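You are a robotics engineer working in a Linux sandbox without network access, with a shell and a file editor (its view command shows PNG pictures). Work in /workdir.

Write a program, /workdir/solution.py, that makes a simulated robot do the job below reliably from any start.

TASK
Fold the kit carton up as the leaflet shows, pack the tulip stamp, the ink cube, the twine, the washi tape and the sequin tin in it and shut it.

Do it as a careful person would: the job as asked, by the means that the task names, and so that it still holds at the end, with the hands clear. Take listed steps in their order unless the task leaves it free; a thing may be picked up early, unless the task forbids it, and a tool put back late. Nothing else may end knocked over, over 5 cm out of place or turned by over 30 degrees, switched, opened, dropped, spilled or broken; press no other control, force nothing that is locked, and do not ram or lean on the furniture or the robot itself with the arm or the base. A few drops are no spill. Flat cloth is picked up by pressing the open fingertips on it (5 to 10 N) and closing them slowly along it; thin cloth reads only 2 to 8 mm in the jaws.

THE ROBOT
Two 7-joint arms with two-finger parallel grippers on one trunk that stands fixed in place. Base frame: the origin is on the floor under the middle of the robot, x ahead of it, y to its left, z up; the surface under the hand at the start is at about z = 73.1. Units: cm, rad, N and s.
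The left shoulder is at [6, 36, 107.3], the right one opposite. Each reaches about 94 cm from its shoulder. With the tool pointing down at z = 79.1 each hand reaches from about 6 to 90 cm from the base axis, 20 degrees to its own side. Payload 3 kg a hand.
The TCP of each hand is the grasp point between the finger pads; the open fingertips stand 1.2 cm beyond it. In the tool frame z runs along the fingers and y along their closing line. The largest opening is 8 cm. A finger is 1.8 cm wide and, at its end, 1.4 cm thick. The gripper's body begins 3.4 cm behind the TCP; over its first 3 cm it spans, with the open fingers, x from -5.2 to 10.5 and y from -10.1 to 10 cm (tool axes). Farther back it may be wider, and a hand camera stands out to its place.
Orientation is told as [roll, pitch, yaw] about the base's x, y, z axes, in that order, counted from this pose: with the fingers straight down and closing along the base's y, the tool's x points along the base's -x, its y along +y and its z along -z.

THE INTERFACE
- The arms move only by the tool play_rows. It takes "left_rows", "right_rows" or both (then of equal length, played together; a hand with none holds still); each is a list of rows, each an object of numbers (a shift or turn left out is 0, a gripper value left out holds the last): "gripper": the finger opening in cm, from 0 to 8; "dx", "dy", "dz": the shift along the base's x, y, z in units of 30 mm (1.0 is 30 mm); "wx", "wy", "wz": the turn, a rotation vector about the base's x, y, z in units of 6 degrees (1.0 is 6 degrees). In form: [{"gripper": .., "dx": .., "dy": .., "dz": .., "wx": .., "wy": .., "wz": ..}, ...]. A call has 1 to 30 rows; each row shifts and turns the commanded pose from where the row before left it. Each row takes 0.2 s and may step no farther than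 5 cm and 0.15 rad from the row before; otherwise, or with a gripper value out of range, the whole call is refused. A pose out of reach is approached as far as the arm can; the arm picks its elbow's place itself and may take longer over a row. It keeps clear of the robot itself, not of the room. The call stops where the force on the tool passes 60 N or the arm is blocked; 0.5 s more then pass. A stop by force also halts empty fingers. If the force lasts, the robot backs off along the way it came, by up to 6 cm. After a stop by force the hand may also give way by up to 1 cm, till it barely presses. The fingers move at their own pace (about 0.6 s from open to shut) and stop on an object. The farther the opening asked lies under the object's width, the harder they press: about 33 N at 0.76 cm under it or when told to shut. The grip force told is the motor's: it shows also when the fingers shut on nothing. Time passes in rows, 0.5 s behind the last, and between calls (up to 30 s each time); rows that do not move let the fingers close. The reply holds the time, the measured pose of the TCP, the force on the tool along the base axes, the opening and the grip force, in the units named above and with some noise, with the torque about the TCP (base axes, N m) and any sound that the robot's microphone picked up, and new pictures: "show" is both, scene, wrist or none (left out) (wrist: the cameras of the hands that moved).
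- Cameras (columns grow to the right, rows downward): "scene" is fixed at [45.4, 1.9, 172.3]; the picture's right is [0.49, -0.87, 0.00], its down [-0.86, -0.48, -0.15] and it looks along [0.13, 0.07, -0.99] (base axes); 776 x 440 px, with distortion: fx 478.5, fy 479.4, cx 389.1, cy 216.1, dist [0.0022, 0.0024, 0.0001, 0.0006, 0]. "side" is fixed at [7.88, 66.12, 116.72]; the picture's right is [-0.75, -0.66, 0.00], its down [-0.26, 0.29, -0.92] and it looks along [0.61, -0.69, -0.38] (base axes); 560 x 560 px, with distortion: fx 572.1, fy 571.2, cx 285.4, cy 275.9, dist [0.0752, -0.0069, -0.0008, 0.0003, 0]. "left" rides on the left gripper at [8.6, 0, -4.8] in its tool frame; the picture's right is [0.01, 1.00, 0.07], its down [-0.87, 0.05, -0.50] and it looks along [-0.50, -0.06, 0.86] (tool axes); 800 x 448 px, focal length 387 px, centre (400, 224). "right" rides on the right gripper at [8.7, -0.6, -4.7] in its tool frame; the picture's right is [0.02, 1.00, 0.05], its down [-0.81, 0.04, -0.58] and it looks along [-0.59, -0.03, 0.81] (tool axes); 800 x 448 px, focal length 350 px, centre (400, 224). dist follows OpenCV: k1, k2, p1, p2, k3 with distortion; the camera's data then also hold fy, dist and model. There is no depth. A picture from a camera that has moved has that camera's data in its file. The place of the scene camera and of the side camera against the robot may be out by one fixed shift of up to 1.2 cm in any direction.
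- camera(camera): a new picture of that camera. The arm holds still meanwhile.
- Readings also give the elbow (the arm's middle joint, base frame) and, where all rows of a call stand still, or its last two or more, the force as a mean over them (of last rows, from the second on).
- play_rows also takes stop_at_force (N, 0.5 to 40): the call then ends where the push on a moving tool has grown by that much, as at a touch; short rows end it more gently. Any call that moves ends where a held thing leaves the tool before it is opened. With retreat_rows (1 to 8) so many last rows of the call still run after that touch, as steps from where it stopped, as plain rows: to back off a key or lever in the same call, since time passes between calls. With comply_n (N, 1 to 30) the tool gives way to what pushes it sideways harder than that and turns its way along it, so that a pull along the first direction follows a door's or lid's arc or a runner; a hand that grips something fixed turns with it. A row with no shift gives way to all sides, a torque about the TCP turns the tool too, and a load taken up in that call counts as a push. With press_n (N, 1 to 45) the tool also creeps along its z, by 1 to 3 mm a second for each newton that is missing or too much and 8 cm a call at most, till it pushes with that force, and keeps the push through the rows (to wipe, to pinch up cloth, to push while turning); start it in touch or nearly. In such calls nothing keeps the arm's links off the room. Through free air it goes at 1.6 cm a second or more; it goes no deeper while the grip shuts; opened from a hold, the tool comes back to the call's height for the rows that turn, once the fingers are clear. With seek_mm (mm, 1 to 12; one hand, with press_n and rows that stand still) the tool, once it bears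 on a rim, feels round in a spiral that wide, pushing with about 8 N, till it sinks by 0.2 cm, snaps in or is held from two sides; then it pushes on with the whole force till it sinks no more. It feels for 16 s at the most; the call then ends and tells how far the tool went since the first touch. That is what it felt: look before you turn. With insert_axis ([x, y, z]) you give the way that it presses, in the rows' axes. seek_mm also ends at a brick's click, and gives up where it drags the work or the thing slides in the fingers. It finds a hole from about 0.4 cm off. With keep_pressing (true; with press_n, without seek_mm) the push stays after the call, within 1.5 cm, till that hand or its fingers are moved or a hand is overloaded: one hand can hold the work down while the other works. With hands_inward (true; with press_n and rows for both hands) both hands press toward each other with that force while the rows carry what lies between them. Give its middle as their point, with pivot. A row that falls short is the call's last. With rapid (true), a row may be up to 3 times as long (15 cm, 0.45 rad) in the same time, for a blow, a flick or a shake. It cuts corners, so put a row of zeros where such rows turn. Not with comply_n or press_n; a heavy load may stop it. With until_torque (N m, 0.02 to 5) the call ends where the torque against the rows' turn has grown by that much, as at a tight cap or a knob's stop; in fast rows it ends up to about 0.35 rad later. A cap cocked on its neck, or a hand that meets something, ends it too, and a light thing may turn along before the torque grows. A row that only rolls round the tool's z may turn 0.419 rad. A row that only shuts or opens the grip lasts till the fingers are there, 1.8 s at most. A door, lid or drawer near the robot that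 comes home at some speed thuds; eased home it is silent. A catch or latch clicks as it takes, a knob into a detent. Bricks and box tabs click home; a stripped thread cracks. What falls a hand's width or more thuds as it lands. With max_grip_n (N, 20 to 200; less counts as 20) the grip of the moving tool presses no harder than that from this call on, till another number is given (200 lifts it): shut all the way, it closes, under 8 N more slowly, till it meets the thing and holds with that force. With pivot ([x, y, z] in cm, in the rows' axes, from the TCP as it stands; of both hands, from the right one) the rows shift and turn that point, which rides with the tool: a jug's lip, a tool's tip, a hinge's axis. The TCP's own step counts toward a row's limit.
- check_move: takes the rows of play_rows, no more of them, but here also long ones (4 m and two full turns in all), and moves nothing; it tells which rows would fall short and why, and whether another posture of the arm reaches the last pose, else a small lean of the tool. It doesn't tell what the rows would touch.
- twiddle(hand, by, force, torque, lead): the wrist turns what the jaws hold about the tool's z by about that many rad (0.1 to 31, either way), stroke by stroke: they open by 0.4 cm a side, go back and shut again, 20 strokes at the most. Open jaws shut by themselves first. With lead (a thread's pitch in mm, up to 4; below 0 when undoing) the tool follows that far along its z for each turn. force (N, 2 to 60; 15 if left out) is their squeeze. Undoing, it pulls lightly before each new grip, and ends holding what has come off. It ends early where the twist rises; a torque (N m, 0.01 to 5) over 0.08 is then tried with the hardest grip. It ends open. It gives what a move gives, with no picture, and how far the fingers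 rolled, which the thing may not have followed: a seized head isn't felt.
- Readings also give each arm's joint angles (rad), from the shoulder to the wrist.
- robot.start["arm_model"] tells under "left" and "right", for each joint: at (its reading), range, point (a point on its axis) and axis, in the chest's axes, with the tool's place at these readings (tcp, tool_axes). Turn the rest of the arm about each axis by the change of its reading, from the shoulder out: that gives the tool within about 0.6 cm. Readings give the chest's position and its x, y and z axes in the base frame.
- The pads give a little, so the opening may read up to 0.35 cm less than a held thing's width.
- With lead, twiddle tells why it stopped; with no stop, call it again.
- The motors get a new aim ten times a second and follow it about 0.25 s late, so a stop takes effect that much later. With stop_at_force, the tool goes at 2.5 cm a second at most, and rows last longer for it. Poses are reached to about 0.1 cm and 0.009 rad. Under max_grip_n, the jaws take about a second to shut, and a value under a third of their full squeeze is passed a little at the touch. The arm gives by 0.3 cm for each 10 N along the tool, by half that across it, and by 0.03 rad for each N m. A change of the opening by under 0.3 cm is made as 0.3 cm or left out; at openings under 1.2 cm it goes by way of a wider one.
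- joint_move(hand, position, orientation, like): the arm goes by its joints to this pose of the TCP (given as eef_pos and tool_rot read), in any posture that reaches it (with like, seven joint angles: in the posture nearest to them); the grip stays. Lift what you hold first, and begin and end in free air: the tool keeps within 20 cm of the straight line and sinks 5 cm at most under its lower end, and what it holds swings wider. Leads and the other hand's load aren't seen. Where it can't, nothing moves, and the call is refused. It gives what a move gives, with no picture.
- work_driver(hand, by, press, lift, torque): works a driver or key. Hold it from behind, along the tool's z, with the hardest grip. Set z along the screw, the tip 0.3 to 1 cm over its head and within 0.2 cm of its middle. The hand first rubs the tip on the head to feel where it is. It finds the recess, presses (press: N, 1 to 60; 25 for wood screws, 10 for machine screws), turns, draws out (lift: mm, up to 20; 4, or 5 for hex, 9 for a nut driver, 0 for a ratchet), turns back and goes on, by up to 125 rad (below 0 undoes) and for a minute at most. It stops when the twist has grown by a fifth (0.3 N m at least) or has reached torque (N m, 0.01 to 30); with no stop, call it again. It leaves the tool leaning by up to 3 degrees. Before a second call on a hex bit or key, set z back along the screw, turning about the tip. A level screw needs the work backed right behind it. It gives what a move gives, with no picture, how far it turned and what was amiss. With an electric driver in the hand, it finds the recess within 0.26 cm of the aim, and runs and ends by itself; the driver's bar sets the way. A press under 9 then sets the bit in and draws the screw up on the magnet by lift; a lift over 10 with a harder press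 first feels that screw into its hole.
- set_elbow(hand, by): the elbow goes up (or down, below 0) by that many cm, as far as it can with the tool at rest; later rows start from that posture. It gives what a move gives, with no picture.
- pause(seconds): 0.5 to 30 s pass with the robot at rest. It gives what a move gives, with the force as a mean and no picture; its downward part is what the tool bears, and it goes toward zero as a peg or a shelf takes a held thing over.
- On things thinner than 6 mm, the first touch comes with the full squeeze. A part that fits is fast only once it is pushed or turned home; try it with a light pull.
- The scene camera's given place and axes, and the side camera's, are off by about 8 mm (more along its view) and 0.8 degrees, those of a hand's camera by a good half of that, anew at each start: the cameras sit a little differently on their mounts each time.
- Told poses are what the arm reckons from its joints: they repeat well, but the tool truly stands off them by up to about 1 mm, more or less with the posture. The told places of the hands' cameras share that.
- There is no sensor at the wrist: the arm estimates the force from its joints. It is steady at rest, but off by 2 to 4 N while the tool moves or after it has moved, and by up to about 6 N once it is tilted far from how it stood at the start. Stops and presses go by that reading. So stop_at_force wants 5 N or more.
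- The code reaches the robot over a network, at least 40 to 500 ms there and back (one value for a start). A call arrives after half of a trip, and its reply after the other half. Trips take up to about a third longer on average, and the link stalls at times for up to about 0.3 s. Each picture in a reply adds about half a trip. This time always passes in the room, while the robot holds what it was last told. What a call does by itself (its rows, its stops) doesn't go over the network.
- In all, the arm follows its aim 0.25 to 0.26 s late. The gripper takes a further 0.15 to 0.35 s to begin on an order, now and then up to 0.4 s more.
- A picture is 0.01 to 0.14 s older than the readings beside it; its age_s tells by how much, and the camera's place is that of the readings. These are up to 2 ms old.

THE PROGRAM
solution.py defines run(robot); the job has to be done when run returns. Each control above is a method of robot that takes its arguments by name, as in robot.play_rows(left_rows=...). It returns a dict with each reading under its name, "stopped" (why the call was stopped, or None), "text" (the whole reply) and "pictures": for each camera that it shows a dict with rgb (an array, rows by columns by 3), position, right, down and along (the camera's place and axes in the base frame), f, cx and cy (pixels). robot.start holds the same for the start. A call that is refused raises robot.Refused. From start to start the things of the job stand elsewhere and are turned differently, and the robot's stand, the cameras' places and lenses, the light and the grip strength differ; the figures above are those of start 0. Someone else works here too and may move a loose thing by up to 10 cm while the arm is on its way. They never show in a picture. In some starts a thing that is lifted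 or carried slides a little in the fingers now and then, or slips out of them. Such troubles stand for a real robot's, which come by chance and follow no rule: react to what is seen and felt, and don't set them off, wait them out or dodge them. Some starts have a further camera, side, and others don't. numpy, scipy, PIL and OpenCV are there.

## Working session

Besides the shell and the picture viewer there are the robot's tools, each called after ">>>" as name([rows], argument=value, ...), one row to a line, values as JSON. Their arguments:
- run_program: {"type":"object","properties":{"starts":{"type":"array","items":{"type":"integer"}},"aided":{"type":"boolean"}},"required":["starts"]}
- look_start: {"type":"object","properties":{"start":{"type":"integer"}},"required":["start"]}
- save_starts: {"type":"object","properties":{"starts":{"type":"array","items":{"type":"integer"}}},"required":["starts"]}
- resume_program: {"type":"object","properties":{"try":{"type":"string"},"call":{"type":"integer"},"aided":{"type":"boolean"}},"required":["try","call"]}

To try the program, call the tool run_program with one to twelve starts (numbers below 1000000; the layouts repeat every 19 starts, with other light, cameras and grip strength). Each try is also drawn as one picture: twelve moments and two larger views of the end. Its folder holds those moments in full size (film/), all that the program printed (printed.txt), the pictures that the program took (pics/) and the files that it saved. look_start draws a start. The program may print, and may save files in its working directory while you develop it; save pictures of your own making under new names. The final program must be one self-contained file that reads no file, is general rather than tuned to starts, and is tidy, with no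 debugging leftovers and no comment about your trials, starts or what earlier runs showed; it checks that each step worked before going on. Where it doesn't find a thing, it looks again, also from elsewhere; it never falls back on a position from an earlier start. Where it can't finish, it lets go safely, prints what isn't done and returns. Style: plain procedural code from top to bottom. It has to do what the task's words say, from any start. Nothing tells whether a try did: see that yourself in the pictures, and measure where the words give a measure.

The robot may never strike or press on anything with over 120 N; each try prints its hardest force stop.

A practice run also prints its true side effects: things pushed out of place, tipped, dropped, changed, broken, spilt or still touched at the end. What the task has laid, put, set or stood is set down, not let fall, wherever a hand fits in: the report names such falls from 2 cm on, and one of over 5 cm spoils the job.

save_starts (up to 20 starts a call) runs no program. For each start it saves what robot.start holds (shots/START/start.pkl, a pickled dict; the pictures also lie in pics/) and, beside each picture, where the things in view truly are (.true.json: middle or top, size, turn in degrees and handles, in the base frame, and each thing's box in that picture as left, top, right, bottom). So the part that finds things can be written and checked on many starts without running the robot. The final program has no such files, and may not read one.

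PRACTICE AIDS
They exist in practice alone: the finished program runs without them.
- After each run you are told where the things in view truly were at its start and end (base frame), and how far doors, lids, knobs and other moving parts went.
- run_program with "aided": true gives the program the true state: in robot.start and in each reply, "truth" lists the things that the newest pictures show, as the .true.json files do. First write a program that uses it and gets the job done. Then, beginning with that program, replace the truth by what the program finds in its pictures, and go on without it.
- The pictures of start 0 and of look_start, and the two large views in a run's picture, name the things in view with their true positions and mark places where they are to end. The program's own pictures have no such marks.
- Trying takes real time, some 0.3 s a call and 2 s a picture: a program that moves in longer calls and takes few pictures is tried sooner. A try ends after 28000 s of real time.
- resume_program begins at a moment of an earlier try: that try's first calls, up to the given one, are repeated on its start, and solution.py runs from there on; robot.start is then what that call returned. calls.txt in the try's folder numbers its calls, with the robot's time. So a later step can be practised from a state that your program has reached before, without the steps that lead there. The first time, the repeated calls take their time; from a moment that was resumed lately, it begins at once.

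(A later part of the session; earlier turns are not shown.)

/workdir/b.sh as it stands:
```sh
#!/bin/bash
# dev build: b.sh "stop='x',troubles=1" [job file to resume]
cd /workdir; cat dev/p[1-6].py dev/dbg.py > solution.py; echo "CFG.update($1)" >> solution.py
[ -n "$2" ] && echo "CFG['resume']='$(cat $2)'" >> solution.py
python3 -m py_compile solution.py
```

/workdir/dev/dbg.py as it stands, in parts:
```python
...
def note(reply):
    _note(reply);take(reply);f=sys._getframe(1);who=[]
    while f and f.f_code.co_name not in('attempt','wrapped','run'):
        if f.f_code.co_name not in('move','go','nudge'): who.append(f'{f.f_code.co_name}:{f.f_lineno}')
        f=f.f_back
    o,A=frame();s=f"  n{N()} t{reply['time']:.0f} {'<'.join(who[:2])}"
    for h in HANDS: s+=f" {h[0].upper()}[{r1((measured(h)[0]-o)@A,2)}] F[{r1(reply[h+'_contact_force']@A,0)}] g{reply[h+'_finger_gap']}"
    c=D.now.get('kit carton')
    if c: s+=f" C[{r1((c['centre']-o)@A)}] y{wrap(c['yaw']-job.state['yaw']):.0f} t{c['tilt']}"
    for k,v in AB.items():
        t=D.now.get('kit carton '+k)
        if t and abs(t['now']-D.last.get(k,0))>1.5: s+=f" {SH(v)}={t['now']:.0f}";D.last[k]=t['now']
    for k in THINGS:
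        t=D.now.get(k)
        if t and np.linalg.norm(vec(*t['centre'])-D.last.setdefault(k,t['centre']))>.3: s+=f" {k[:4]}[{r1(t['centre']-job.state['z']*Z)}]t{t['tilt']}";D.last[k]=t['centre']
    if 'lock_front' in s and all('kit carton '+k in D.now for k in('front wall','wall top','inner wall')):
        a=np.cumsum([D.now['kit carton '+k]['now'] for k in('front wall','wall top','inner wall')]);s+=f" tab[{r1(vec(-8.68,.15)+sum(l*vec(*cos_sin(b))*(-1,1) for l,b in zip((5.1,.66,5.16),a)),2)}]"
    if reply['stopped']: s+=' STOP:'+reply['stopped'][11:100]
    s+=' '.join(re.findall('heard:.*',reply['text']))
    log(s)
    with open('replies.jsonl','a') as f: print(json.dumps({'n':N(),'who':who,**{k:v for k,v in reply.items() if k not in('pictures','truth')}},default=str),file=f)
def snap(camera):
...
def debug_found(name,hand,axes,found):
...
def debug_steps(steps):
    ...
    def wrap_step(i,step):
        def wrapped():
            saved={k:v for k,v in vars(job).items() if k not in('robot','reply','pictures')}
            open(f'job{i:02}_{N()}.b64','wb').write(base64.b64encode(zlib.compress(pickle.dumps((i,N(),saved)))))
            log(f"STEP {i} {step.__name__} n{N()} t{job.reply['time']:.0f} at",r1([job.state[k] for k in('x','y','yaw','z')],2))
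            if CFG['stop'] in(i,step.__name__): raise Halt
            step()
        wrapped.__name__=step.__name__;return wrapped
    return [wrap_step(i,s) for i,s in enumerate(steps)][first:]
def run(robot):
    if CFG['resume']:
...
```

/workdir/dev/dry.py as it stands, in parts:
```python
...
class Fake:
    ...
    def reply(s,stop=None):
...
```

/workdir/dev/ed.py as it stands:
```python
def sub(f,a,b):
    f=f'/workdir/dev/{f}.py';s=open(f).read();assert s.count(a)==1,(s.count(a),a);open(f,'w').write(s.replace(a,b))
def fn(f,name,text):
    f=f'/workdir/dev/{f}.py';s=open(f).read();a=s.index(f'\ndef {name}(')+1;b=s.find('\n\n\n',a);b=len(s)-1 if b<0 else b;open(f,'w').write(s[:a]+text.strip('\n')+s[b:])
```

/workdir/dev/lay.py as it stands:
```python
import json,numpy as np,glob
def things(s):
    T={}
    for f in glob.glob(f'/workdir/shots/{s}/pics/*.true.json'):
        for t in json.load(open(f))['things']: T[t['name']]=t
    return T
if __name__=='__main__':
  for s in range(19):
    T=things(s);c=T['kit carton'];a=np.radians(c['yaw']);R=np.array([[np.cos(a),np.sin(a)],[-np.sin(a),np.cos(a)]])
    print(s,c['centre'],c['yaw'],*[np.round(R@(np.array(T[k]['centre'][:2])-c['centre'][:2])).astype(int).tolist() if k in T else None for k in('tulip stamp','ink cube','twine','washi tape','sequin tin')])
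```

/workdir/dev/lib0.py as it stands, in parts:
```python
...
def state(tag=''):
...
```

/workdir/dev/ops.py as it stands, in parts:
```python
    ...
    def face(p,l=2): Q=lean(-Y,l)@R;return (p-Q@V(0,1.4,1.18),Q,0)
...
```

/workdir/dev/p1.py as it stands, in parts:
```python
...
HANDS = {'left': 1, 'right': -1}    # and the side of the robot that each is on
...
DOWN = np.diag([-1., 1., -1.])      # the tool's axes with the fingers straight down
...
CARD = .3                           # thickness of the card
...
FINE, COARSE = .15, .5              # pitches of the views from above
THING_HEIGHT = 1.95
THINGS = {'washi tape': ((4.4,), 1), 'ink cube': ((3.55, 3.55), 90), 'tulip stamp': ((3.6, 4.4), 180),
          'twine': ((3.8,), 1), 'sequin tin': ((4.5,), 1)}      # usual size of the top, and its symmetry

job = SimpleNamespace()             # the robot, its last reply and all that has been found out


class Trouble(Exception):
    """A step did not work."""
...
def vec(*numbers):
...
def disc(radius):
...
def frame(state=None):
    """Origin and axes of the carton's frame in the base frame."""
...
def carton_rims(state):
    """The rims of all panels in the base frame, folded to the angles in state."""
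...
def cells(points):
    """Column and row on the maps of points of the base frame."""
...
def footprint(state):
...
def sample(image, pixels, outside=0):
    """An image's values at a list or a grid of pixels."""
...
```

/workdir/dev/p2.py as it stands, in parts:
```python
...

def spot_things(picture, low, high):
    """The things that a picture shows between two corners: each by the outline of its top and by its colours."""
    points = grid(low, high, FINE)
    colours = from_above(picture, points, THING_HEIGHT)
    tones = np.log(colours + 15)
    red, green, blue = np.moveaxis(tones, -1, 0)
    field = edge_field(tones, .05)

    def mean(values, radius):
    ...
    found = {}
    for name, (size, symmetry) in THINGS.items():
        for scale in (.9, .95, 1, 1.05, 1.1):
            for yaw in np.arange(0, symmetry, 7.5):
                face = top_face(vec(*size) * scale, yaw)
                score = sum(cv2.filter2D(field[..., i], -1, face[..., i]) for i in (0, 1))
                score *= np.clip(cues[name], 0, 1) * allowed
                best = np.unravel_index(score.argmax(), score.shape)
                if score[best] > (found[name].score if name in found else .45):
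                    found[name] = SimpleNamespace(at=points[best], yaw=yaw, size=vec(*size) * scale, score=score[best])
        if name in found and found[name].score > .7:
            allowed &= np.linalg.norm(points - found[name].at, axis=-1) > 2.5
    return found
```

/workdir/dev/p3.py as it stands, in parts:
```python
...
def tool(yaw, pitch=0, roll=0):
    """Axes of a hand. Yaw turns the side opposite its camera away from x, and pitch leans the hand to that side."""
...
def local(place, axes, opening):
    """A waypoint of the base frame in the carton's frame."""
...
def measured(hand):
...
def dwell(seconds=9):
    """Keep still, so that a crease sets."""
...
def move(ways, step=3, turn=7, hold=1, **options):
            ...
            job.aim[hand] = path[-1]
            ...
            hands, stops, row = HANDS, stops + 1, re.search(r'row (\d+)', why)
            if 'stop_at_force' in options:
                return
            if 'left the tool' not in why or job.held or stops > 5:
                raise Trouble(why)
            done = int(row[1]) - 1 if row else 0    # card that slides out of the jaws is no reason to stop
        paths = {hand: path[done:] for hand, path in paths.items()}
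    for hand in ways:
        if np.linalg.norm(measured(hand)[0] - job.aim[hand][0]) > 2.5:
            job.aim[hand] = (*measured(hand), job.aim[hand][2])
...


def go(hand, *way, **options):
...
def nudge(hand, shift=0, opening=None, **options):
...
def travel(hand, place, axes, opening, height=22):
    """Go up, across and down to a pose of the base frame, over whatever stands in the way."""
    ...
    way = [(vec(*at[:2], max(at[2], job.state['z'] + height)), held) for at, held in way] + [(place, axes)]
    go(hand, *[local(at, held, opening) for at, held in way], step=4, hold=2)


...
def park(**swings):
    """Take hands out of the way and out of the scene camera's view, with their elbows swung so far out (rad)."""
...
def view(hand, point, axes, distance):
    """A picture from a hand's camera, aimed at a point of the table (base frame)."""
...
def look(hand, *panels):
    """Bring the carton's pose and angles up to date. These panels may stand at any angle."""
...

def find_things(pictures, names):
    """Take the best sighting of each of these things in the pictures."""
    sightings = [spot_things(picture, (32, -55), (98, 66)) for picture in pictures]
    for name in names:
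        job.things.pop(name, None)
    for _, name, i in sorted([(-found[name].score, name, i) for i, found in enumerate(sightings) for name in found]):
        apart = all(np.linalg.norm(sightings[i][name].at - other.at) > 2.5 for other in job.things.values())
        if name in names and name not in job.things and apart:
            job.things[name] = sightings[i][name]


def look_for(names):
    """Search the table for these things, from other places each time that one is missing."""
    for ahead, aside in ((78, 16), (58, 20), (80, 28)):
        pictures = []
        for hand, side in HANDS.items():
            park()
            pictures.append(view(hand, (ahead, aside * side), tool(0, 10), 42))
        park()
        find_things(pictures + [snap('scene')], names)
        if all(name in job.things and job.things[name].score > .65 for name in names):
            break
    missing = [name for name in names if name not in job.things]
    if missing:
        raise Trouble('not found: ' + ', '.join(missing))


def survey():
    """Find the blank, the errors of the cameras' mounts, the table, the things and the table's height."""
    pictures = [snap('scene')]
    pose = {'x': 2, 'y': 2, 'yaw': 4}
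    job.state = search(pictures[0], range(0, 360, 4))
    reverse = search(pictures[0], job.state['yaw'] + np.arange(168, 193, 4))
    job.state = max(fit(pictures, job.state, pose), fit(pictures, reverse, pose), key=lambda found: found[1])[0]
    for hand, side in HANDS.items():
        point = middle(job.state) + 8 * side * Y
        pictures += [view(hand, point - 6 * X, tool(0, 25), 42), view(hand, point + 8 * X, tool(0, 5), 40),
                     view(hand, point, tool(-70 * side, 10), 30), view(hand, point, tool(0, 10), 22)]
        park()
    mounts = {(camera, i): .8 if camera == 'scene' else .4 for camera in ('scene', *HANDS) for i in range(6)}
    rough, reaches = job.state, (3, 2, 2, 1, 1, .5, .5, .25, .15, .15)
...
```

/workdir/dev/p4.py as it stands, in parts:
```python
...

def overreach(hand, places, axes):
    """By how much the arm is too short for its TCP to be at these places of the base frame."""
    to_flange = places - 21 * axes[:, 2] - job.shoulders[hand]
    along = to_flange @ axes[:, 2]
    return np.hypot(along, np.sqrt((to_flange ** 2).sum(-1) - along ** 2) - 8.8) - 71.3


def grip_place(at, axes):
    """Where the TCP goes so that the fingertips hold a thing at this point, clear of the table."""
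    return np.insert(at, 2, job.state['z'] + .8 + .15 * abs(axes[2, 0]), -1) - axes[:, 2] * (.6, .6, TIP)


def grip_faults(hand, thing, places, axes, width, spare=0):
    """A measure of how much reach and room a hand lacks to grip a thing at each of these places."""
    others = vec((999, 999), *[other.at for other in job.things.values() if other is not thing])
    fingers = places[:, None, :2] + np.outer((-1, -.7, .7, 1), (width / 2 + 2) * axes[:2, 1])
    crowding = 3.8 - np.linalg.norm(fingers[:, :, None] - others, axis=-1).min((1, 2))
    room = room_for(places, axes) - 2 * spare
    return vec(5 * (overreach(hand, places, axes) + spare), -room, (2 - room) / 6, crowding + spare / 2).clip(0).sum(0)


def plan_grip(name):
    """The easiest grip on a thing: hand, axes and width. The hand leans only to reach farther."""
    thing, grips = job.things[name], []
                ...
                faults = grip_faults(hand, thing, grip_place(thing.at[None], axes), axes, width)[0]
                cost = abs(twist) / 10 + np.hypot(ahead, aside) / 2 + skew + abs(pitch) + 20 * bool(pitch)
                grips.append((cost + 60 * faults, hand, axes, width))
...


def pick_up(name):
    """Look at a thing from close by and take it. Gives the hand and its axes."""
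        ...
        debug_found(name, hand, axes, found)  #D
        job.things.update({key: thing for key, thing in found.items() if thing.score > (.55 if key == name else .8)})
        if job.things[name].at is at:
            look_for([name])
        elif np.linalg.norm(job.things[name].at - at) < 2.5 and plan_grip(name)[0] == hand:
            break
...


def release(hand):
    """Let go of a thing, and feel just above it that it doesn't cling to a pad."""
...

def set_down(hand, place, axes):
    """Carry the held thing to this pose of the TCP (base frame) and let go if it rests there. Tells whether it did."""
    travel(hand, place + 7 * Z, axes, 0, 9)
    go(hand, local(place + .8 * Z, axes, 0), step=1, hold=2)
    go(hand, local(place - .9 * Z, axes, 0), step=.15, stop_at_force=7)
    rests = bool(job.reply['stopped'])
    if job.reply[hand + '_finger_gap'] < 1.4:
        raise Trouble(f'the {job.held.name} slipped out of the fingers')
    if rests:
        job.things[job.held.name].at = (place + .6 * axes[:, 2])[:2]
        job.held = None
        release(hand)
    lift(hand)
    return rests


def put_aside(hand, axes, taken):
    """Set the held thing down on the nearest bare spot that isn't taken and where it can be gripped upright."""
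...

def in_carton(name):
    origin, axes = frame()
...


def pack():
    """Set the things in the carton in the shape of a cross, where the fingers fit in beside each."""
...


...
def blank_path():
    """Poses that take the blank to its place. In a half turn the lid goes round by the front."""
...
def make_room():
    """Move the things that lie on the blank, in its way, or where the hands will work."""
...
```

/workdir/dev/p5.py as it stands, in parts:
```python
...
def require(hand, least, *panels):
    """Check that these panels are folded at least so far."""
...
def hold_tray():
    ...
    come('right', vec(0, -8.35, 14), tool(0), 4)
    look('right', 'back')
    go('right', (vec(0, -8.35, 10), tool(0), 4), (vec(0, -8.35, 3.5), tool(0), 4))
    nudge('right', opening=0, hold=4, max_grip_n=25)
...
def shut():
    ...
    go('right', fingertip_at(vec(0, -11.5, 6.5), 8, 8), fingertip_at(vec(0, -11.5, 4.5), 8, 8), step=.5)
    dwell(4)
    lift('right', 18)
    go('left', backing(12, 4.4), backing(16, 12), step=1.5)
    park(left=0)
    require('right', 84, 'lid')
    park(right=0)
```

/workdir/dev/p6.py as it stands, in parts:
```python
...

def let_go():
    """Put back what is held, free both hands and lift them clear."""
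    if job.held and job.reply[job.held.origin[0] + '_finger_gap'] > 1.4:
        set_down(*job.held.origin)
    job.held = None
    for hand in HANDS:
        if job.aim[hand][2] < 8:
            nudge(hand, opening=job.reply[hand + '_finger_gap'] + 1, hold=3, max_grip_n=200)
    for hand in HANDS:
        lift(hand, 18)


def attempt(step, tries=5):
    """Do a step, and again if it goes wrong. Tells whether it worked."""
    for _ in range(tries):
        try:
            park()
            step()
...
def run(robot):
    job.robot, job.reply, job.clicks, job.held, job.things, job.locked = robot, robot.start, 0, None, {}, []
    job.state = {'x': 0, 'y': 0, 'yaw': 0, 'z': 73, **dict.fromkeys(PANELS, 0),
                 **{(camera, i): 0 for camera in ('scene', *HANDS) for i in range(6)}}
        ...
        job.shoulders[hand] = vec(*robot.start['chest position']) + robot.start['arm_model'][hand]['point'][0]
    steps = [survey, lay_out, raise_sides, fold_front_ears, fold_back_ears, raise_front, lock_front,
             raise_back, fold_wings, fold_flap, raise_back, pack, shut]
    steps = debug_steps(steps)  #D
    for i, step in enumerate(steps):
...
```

```bash
cd /workdir/dev && python3 - <<'F'
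from ed import *
sub('p1',"""# usual size of the top, and its symmetry
""","""# usual size of the top, and its symmetry
SLOTS = {'ink cube': (.2, .35), 'tulip stamp': (-4.4, .35), 'twine': (4.6, .35),
         'washi tape': (0, -4.45), 'sequin tin': (0, 5.25)}     # a cross, clear of the lid's wings and flap
""")
sub('p2',"""    for name, (size, symmetry) in THINGS.items():
        for scale in""","""    for name, (size, symmetry) in THINGS.items():
        likely = np.clip(cues[name], expectation(name, points), 1) * allowed
        for scale in""")
sub('p2',"""                score = sum(cv2.filter2D(field[..., i], -1, face[..., i]) for i in (0, 1))
                score *= np.clip(cues[name], 0, 1) * allowed
""","""                score = likely * sum(cv2.filter2D(field[..., i], -1, face[..., i]) for i in (0, 1))
""")
sub('p2',"""                    found[name] = SimpleNamespace(at=points[best], yaw=yaw, size=vec(*size) * scale, score=score[best])
""","""                    found[name] = SimpleNamespace(at=points[best], yaw=yaw, size=vec(*size) * scale,
                                                  score=score[best], doubt=2)
""")
sub('p2',"def spot_things(",'''def expectation(name, points):
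    """How far a thing's shape alone counts at these points: near where it last was, it may lie face down."""
    if name not in job.things:
        return 0
    away = {key: np.linalg.norm(points - thing.at, axis=-1) / thing.doubt for key, thing in job.things.items()}
    free = np.all([away[key] > 1 for key, thing in job.things.items() if key != name and thing.doubt < 3], 0)
    return (.88 - .3 * away[name] ** 2) * (away[name] < 1) * free


def spot_things(''')
fn('p3','lift','''
def overreach(hand, places, axes):
    """By how much the arm is too short for its TCP to be at these places of the base frame."""
    to_flange = places - 21 * axes[:, 2] - job.shoulders[hand]
    along = to_flange @ axes[:, 2]
    return np.hypot(along, np.sqrt((to_flange ** 2).sum(-1) - along ** 2) - 8.8) - 71.3


def in_reach(hand, place, axes, opening):
    """A waypoint in free air (base frame), drawn toward the shoulder as far as the arm needs."""
    outward = (place - job.shoulders[hand]) * (1, 1, 0)
    return local(place - max(0, overreach(hand, place, axes) - .3) * outward / np.linalg.norm(outward), axes, opening)


def lift(hand, height=13):
    """Ease a hand off what it touches and raise it to this height."""
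    place, axes, opening = job.aim[hand]
    way = job.state['z'] + height - place[2]
    if way > 2:
        go(hand, *[in_reach(hand, place + rise * Z, axes, opening) for rise in (.5, 1, 1.5, 2, way)])
    if np.linalg.norm(measured(hand)[0] - job.aim[hand][0]) > .4:
        job.aim[hand] = (*measured(hand), opening)
''')
fn('p3','room_for','''
def bulges(places, axes):
    """Where the body and the camera of a hand stick out, seen from above, with its TCP at each of these places."""
    points = vec([0, 0, 0], [-5.2, 0, -5], [-3, 10, -5], [3, 10, -5], [-3, -10, -5], [3, -10, -5], [10.5, 0, -6],
                 [0, 5, -5], [0, -5, -5], [5, 0, -12], [-5, 0, -12])
    return places[:, None, :2] + (points @ axes.T)[:, :2]


def room_for(places, axes):
    """How far a hand stays from anything large with its TCP at these places of the base frame."""
    return sample(job.room, cells(bulges(places, axes)), 99).min(1)
''')
sub('p3',"go(hand, *[local(at, held, opening) for at, held in way], step=4, hold=2)","go(hand, *[in_reach(hand, at, held, opening) for at, held in way], step=4, hold=2)")
fn('p3','find_things','''
def find_things(pictures, names):
    """The best sighting of each of these things in the pictures."""
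    sightings = [spot_things(picture, (32, -55), (98, 66)) for picture in pictures]
    things = {name: thing for name, thing in job.things.items() if name not in names}
    for _, name, i in sorted([(-found[name].score, name, i) for i, found in enumerate(sightings) for name in found]):
        apart = all(np.linalg.norm(sightings[i][name].at - other.at) > 2.5 for other in things.values())
        if name in names and name not in things and apart:
            things[name] = sightings[i][name]
    return things
''')
fn('p3','look_for','''
def look_for(names):
    """Search the table for these things, from other places each time that one is missing."""
    pictures = []
    for ahead, aside in ((78, 16), (58, 12), (80, 30)):
        for hand, side in HANDS.items():
            park()
            pictures.append(view(hand, (ahead, aside * side), tool(0, 10), 42))
        park()
        things = find_things(pictures + [snap('scene')], names)
        if all(name in things and things[name].score > .65 for name in names):
            break
    job.things.update(things)
    if len(things) < len(THINGS):
        raise Trouble('not found: ' + ', '.join(THINGS.keys() - things.keys()))


def keep_track():
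    """Search for the things that are no longer seen where they were."""
    park()
    picture, lost = snap('scene'), []
    for name, thing in job.things.items():
        found = spot_things(picture, thing.at - 5, thing.at + 5).get(name)
        if not found or np.linalg.norm(found.at - thing.at) > 1.5:
            lost.append(name)
    if lost:
        debug_found(str(lost), 'left', DOWN, {})  #D
        look_for(lost)
''')
s=open('p4.py').read();a=s.index('def overreach');b=s.index('def grip_place');open('p4.py','w').write(s[:a]+s[b:])
fn('p4','grip_faults','''
def clearance(points, height):
    """How far each row of points stays from the carton's edges that stand higher than this."""
    rims = carton_rims(job.state)[0]
    return cKDTree(np.vstack([rims[rims[:, 2] > job.state['z'] + height, :2], (999, 999)])).query(points)[0].min(1)


def grip_faults(hand, thing, places, axes, width, spare=0):
    """A measure of how much reach and room a hand lacks to grip a thing at each of these places."""
    others = vec(*[other.at for other in job.things.values() if other is not thing])
    fingers = places[:, None, :2] + np.outer((-1, -.7, .7, 1), (width / 2 + 2) * axes[:2, 1])
    gap = np.minimum(np.linalg.norm(fingers[:, :, None] - others, axis=-1).min((1, 2)) - 2, clearance(fingers, 2))
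    room = np.minimum(room_for(places, axes), clearance(bulges(places, axes), 6) - 2) - 2 * spare
    return vec(5 * (overreach(hand, places, axes) + spare), -room, (2 - room) / 6, 1.8 - gap + spare / 2).clip(0).sum(0)
''')
sub('p4',"skew + abs(pitch) + 20 * bool(pitch)","skew + abs(pitch) + 20 * bool(pitch) - 12 * width")
sub('p4',"""        job.things.update({key: thing for key, thing in found.items() if thing.score > (.55 if key == name else .8)})
        if job.things[name].at is at:
            look_for([name])
        elif np.linalg.norm""","""        if name not in found or found[name].score < .55:
            look_for([name])
            continue
        job.things[name] = found[name]
        if np.linalg.norm""")
fn('p4','set_down','''
def set_down(hand, place, axes):
    """Carry the held thing to this pose of the TCP (base frame) and let go if it rests there. Tells whether it did."""
    travel(hand, place + 6.2 * Z, axes, 0, CARRY)
    go(hand, local(place + .8 * Z, axes, 0), step=.5, hold=2, stop_at_force=12)
    if job.reply['stopped']:
        raise Trouble(f'the {job.held.name} did not get down to its place')
    go(hand, local(place - .9 * Z, axes, 0), step=.15, stop_at_force=7)
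    rests = bool(job.reply['stopped'])
    if rests:
        job.things[job.held.name].at = (place + .6 * axes[:, 2])[:2]
        job.held = None
        release(hand)
    lift(hand, CARRY)
    return rests
''')
sub('p1',"THING_HEIGHT = 1.95\n","CARRY = 8.6                         # height of the TCP at which a thing clears the carton's walls\nTHING_HEIGHT = 1.95\n")
sub('p3',"""            if 'stop_at_force' in options:
                return
            if 'left the tool' not in why or job.held or stops > 5:
""","""            if 'stop_at_force' in options and 'left the tool' not in why:
                return
            if 'left the tool' not in why or job.held or stops > 5:
""")
sub('p3',"""    for hand in ways:
        if np.linalg.norm(measured(hand)[0] - job.aim[hand][0]) > 2.5:""","""    if job.held and job.reply[job.held.origin[0] + '_finger_gap'] < 1.4:
        raise Trouble(f'the {job.held.name} slipped out of the fingers')
    for hand in ways:
        if np.linalg.norm(measured(hand)[0] - job.aim[hand][0]) > 2.5:""")
s=open('p4.py').read();a=s.index('def in_carton');b=s.index('def pack');open('p4.py','w').write(s[:a]+s[b:])
fn('p4','pack','''
def unpacked():
    """The things that are not in their slots."""
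    origin, axes = frame()
    return [name for name in SLOTS if np.linalg.norm((job.things[name].at - origin[:2]) @ axes[:2, :2] - SLOTS[name]) > 1.3]


def pack():
    """Set the things in their slots, carrying them round the raised lid."""
    for _ in range(12):
        keep_track()
        look('left')
        if not unpacked():
            break
        name = unpacked()[0]
        hand, axes = pick_up(name)
        if axes[2, 2] > -.999:
            put_aside(hand, axes, cv2.dilate(footprint(job.state), disc(13 / COARSE)) > 0)   # to take it upright
            continue
        origin, turn = frame()
        y = local(*job.aim[hand])[0][1]
        for via in (vec(20, y, CARRY), vec(20, 0, CARRY)) * bool(y > 0 and np.linalg.norm(job.aim[hand][0] - origin) > 9):
            travel(hand, origin + turn @ via, turn @ tool(0), 0, CARRY)
        axes = tool(-90 * HANDS[hand] if abs(SLOTS[name][1]) > 2 else 0)
        set_down(hand, grip_place((origin + turn @ vec(*SLOTS[name], 0))[:2], DOWN) + (CARD + .05) * Z, turn @ axes)
    picture = view('right', frame()[0], frame()[1] @ tool(0, 30), 34)
    found = spot_things(picture, frame()[0][:2] - 10, frame()[0][:2] + 10)
    debug_found('all', 'right', DOWN, found)  #D
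    job.things.update(found)
    if len(found) < len(THINGS):
        look_for(THINGS.keys() - found.keys())
    if unpacked():
        raise Trouble('not in the carton: ' + ', '.join(unpacked()))
''')
fn('p6','let_go','''
def let_go():
    """Put back what is held, free both hands and lift them clear."""
    dwell(2)
    held, job.held = job.held, None
    if held:
        hand, thing = held.origin[0], job.things[held.name]
        thing.at, thing.doubt = measured(hand)[0][:2], 15
        if job.reply[hand + '_finger_gap'] > 1.4:
            job.held = held
            set_down(*held.origin)
    for hand in HANDS:
        if job.aim[hand][2] < 8:
            nudge(hand, opening=job.reply[hand + '_finger_gap'] + 1, hold=3, max_grip_n=200)
    for hand in HANDS:
        lift(hand, 18)
''')
F
sed -n '/^def attempt/,/^def run/p' p6.py
```

```text
def attempt(step, tries=5):
    """Do a step, and again if it goes wrong. Tells whether it worked."""
    for _ in range(tries):
        try:
            park()
            step()
            return True
        except (Trouble, job.robot.Refused) as trouble:
            print(f'{step.__name__}: {trouble}')
            debug_trouble(trouble)  #D
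        try:
            let_go()
        except (Trouble, job.robot.Refused) as trouble:
            print(f'letting go: {trouble}')
    return False


def run(robot):
```

```bash
cd /workdir/dev && python3 - <<'F'
from ed import *
fn('p4','unpacked','''
def unpacked():
    """The things that have not been set in their slots, or have left them."""
    origin, axes = frame()
    return [name for name, slot in SLOTS.items()
            if name not in job.packed or np.linalg.norm((job.things[name].at - origin[:2]) @ axes[:2, :2] - slot) > 1.3]
''')
sub('p4',"""        y = local(*job.aim[hand])[0][1]
        for via in (vec(20, y, CARRY), vec(20, 0, CARRY)) * bool(y > 0 and np.linalg.norm(job.aim[hand][0] - origin) > 9):
            travel(hand, origin + turn @ via, turn @ tool(0), 0, CARRY)
""","""        x, y, _ = local(*job.aim[hand])[0]
        if y > 0 and max(x, y) > 9:
            for via in (vec(20, y, CARRY), vec(20, 0, CARRY)):
                travel(hand, origin + turn @ via, turn @ tool(0), 0, CARRY)
""")
sub('p4',"""        set_down(hand, grip_place((origin + turn @ vec(*SLOTS[name], 0))[:2], DOWN) + (CARD + .05) * Z, turn @ axes)
""","""        if set_down(hand, grip_place((origin + turn @ vec(*SLOTS[name], 0))[:2], DOWN) + (CARD + .05) * Z, turn @ axes):
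            job.packed.append(name)
""")
sub('p4',"""    for _ in range(12):
        path = blank_path()""","""    for _ in range(12):
        keep_track()
        path = blank_path()""")
sub('p6',"""            park()
            step()""","""            park()
            if step in FOLDS:
                make_room()
            step()""")
sub('p6',"""    steps = [survey, lay_out, raise_sides, fold_front_ears, fold_back_ears, raise_front, lock_front,
             raise_back, fold_wings, fold_flap, raise_back, pack, shut]
""","""    steps = [survey, lay_out, *FOLDS, pack, shut]
""")
sub('p6',"def let_go():","""FOLDS = [raise_sides, fold_front_ears, fold_back_ears, raise_front, lock_front, raise_back, fold_wings, fold_flap, raise_back]


def let_go():""")
sub('p6',"""    job.robot, job.reply, job.clicks, job.held, job.things, job.locked = robot, robot.start, 0, None, {}, []
""","""    job.robot, job.reply = robot, robot.start
    job.clicks, job.held, job.things, job.locked, job.packed = 0, None, {}, [], []
""")
sub('dbg',"wrapped.__name__=step.__name__;return wrapped","wrapped.__name__=step.__name__\n        if step in FOLDS: FOLDS.append(wrapped)\n        return wrapped")
sub('dbg',"        for h in HANDS:\n            if np.linalg.norm(measured","        for t in job.things.values(): t.doubt=getattr(t,'doubt',2)\n        for h in HANDS:\n            if np.linalg.norm(measured")
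sub('p5',"""    look('right', 'back')
    low = """,'''    look('right', 'lid', 'back')
    low = ''')
sub('p5',"""    dwell(4)
    lift('right', 18)""","""    dwell(4)
    stuck = measured('right')[0][2] > job.aim['right'][0][2] + .5
    lift('right', 18)""")
sub('p5',"""    require('right', 84, 'lid')
    park(right=0)""","""    look('right', 'lid')
    if stuck or job.state['back'] + job.state['lid'] < 173:
        raise Trouble('the lid did not go home')
    park(right=0)""")
F
cd ..; cat dev/dry.py | head -60; ./b.sh "troubles=4"
```

```text
import sys,os,pickle,json,glob,importlib.util,base64,zlib,itertools
sys.path[:0]=['/workdir/dev','/workdir']
from kin import *
from lay import things
def load():
    sp=importlib.util.spec_from_file_location('sol','/workdir/solution.py');m=importlib.util.module_from_spec(sp);sp.loader.exec_module(m);return m
class Fake:
    class Refused(Exception): pass
    def __init__(s,m,lay):
        s.m=m;s.start=pickle.load(open(f'/workdir/shots/{lay}/start.pkl','rb'));s._n=1;s.t=0;s.bad={};s.by={};m.fake=s
        T={}
        for k in(lay,lay+19,lay+38):
            if os.path.exists(f'/workdir/shots/{k}'): T.update(things(k))
        s.T=T;s.rack=[(k,np.array(t['centre']),m.rot(t['yaw']*m.Z),np.array(t['size'])/2) for k,t in T.items() if k.startswith('model') or 'rack' in k]
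        s.q={h:np.array(s.start[h+'_joint angles']) for h in M};s.g={h:8 for h in M};s.c={h:(np.array(s.start[h+'_eef_pos']),fk(h,s.q[h])[1]) for h in M}
    def flag(s,kind,v,lim,what):
        s.by[s.step,kind]=min(s.by.get((s.step,kind),99),v)
        if v<lim and v<s.bad.get((s.who,kind),(99,))[0]: s.step=s.step;s.bad[s.who,kind]=(round(float(v),2),what)
    def check(s,hands):
        m=s.m;sh={h:shapes(h,s.q[h],s.g[h]) for h in M};z=m.job.state['z']
        d=dist(sh['left'],sh['right']);s.flag('arms',d[0],1.8,d[1:])
        rims=m.carton_rims(m.job.state)[0];up=rims[:,2]>z+.4;names=np.repeat(list(m.PANELS),[r.shape[1] for r in m.RIMS.values()])
        for h in hands:
            X,r,N=cloud(sh[h]);zz=X[:,2]-r-z+np.array([9*(n in('tip','fing')) for n in N]);s.flag('low',zz.min(),.25,h[0]+N[zz.argmin()])
            for b in s.rack: d=bsd(b,X)-r;s.flag('rack',d.min(),1.5,h[0]+N[d.argmin()]+' '+b[0])
            for k,t in m.job.things.items():
                if k!=getattr(m.job.held,'name',0) and np.linalg.norm(t.at-s.c[h][0][:2])>1:
                    d=np.maximum(np.linalg.norm(X[:,:2]-t.at,axis=1)-2.4,X[:,2]-z-2.2)-r;s.flag('thing',d.min(),.3,h[0]+N[d.argmin()]+' '+k)
            if up.any():
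                for b in sh[h][1]:
                    if b[0] in('tip','fing') and s.who.split(':')[0] not in('travel','hold_down','set_down','raise_sides','fold_wings','fold_front_ears','fold_back_ears','fold_flap'): continue
                    d=bsd(b,rims[up]);s.flag('card',d.min(),.3,h[0]+b[0]+' '+names[up][d.argmin()]+' @'+m.r1(m.local(*s.c[h],0)[0]))
            mm=np.minimum(s.q[h]-M[h]['range'][:,0],M[h]['range'][:,1]-s.q[h]);s.flag('lim',mm.min(),.05,h[0]+str(mm.argmin()+1))
    def reply(s,stop=None):
        s._n+=1;r={'stopped':stop,'time':s.t,'pictures':s.start['pictures'],'text':'heard: click'}
        for h in M:
            p,R=s.c[h];r.update({h+'_eef_pos':p.tolist(),h+'_tool_rot':Rot.from_matrix(R@R0).as_euler('xyz').tolist(),h+'_contact_force':[0,0,0],h+'_finger_gap':s.g[h] or (.8 if getattr(s,'who','')[:7] in('release','hold_tr') else 4.2),h+'_joint angles':s.q[h].tolist()})
        return r
    def play_rows(s,left_rows=None,right_rows=None,**k):
        f=sys._getframe(1);who=[]
        while f and f.f_code.co_name not in('attempt','wrapped','run'):
            if f.f_code.co_name not in('move','go','nudge','load'): who.append(f'{f.f_code.co_name}:{f.f_lineno}')
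            f=f.f_back
        s.who='<'.join(who[:2]);s.step=who[-1].split(':')[0];n=len(left_rows or right_rows);assert n<=30
        for i in range(n):
            hands=[]
            for h,rows in(('left',left_rows),('right',right_rows)):
                if not rows: continue
                hands+=[h];w=rows[i];d=3*np.array([w[a] for a in('dx','dy','dz')]);o=6*np.array([w[a] for a in('wx','wy','wz')]);assert np.linalg.norm(d)<=5 and np.linalg.norm(o)<=8.59
                s.c[h]=(s.c[h][0]+d,Rot.from_rotvec(o,degrees=True).as_matrix()@s.c[h][1]);s.g[h]=w.get('gripper',s.g[h])
                s.q[h],e=ik(h,s.q[h],*s.c[h]);s.flag('IK',-e*100,-.3,h)
            if (i%4==3 or i==n-1) if 'stop_at_force' not in k else i==5: s.check(hands)
        s.t+=n*.2+.7
        if 'stop_at_force' in k: h=hands[0];s.c[h]=(s.c[h][0]+[0,0,.7],s.c[h][1]);return s.reply('touch')
        return s.reply()
    def joint_move(s,hand,position,orientation,like):
        s.c[hand]=(np.array(position,float),R0);s.q[hand],e=ik(hand,like,*s.c[hand],n=200);return s.reply()
    def camera(s,camera): return s.reply()
    def pause(s,seconds): return s.reply()
def dry(f,stop=None,pre=None):
```

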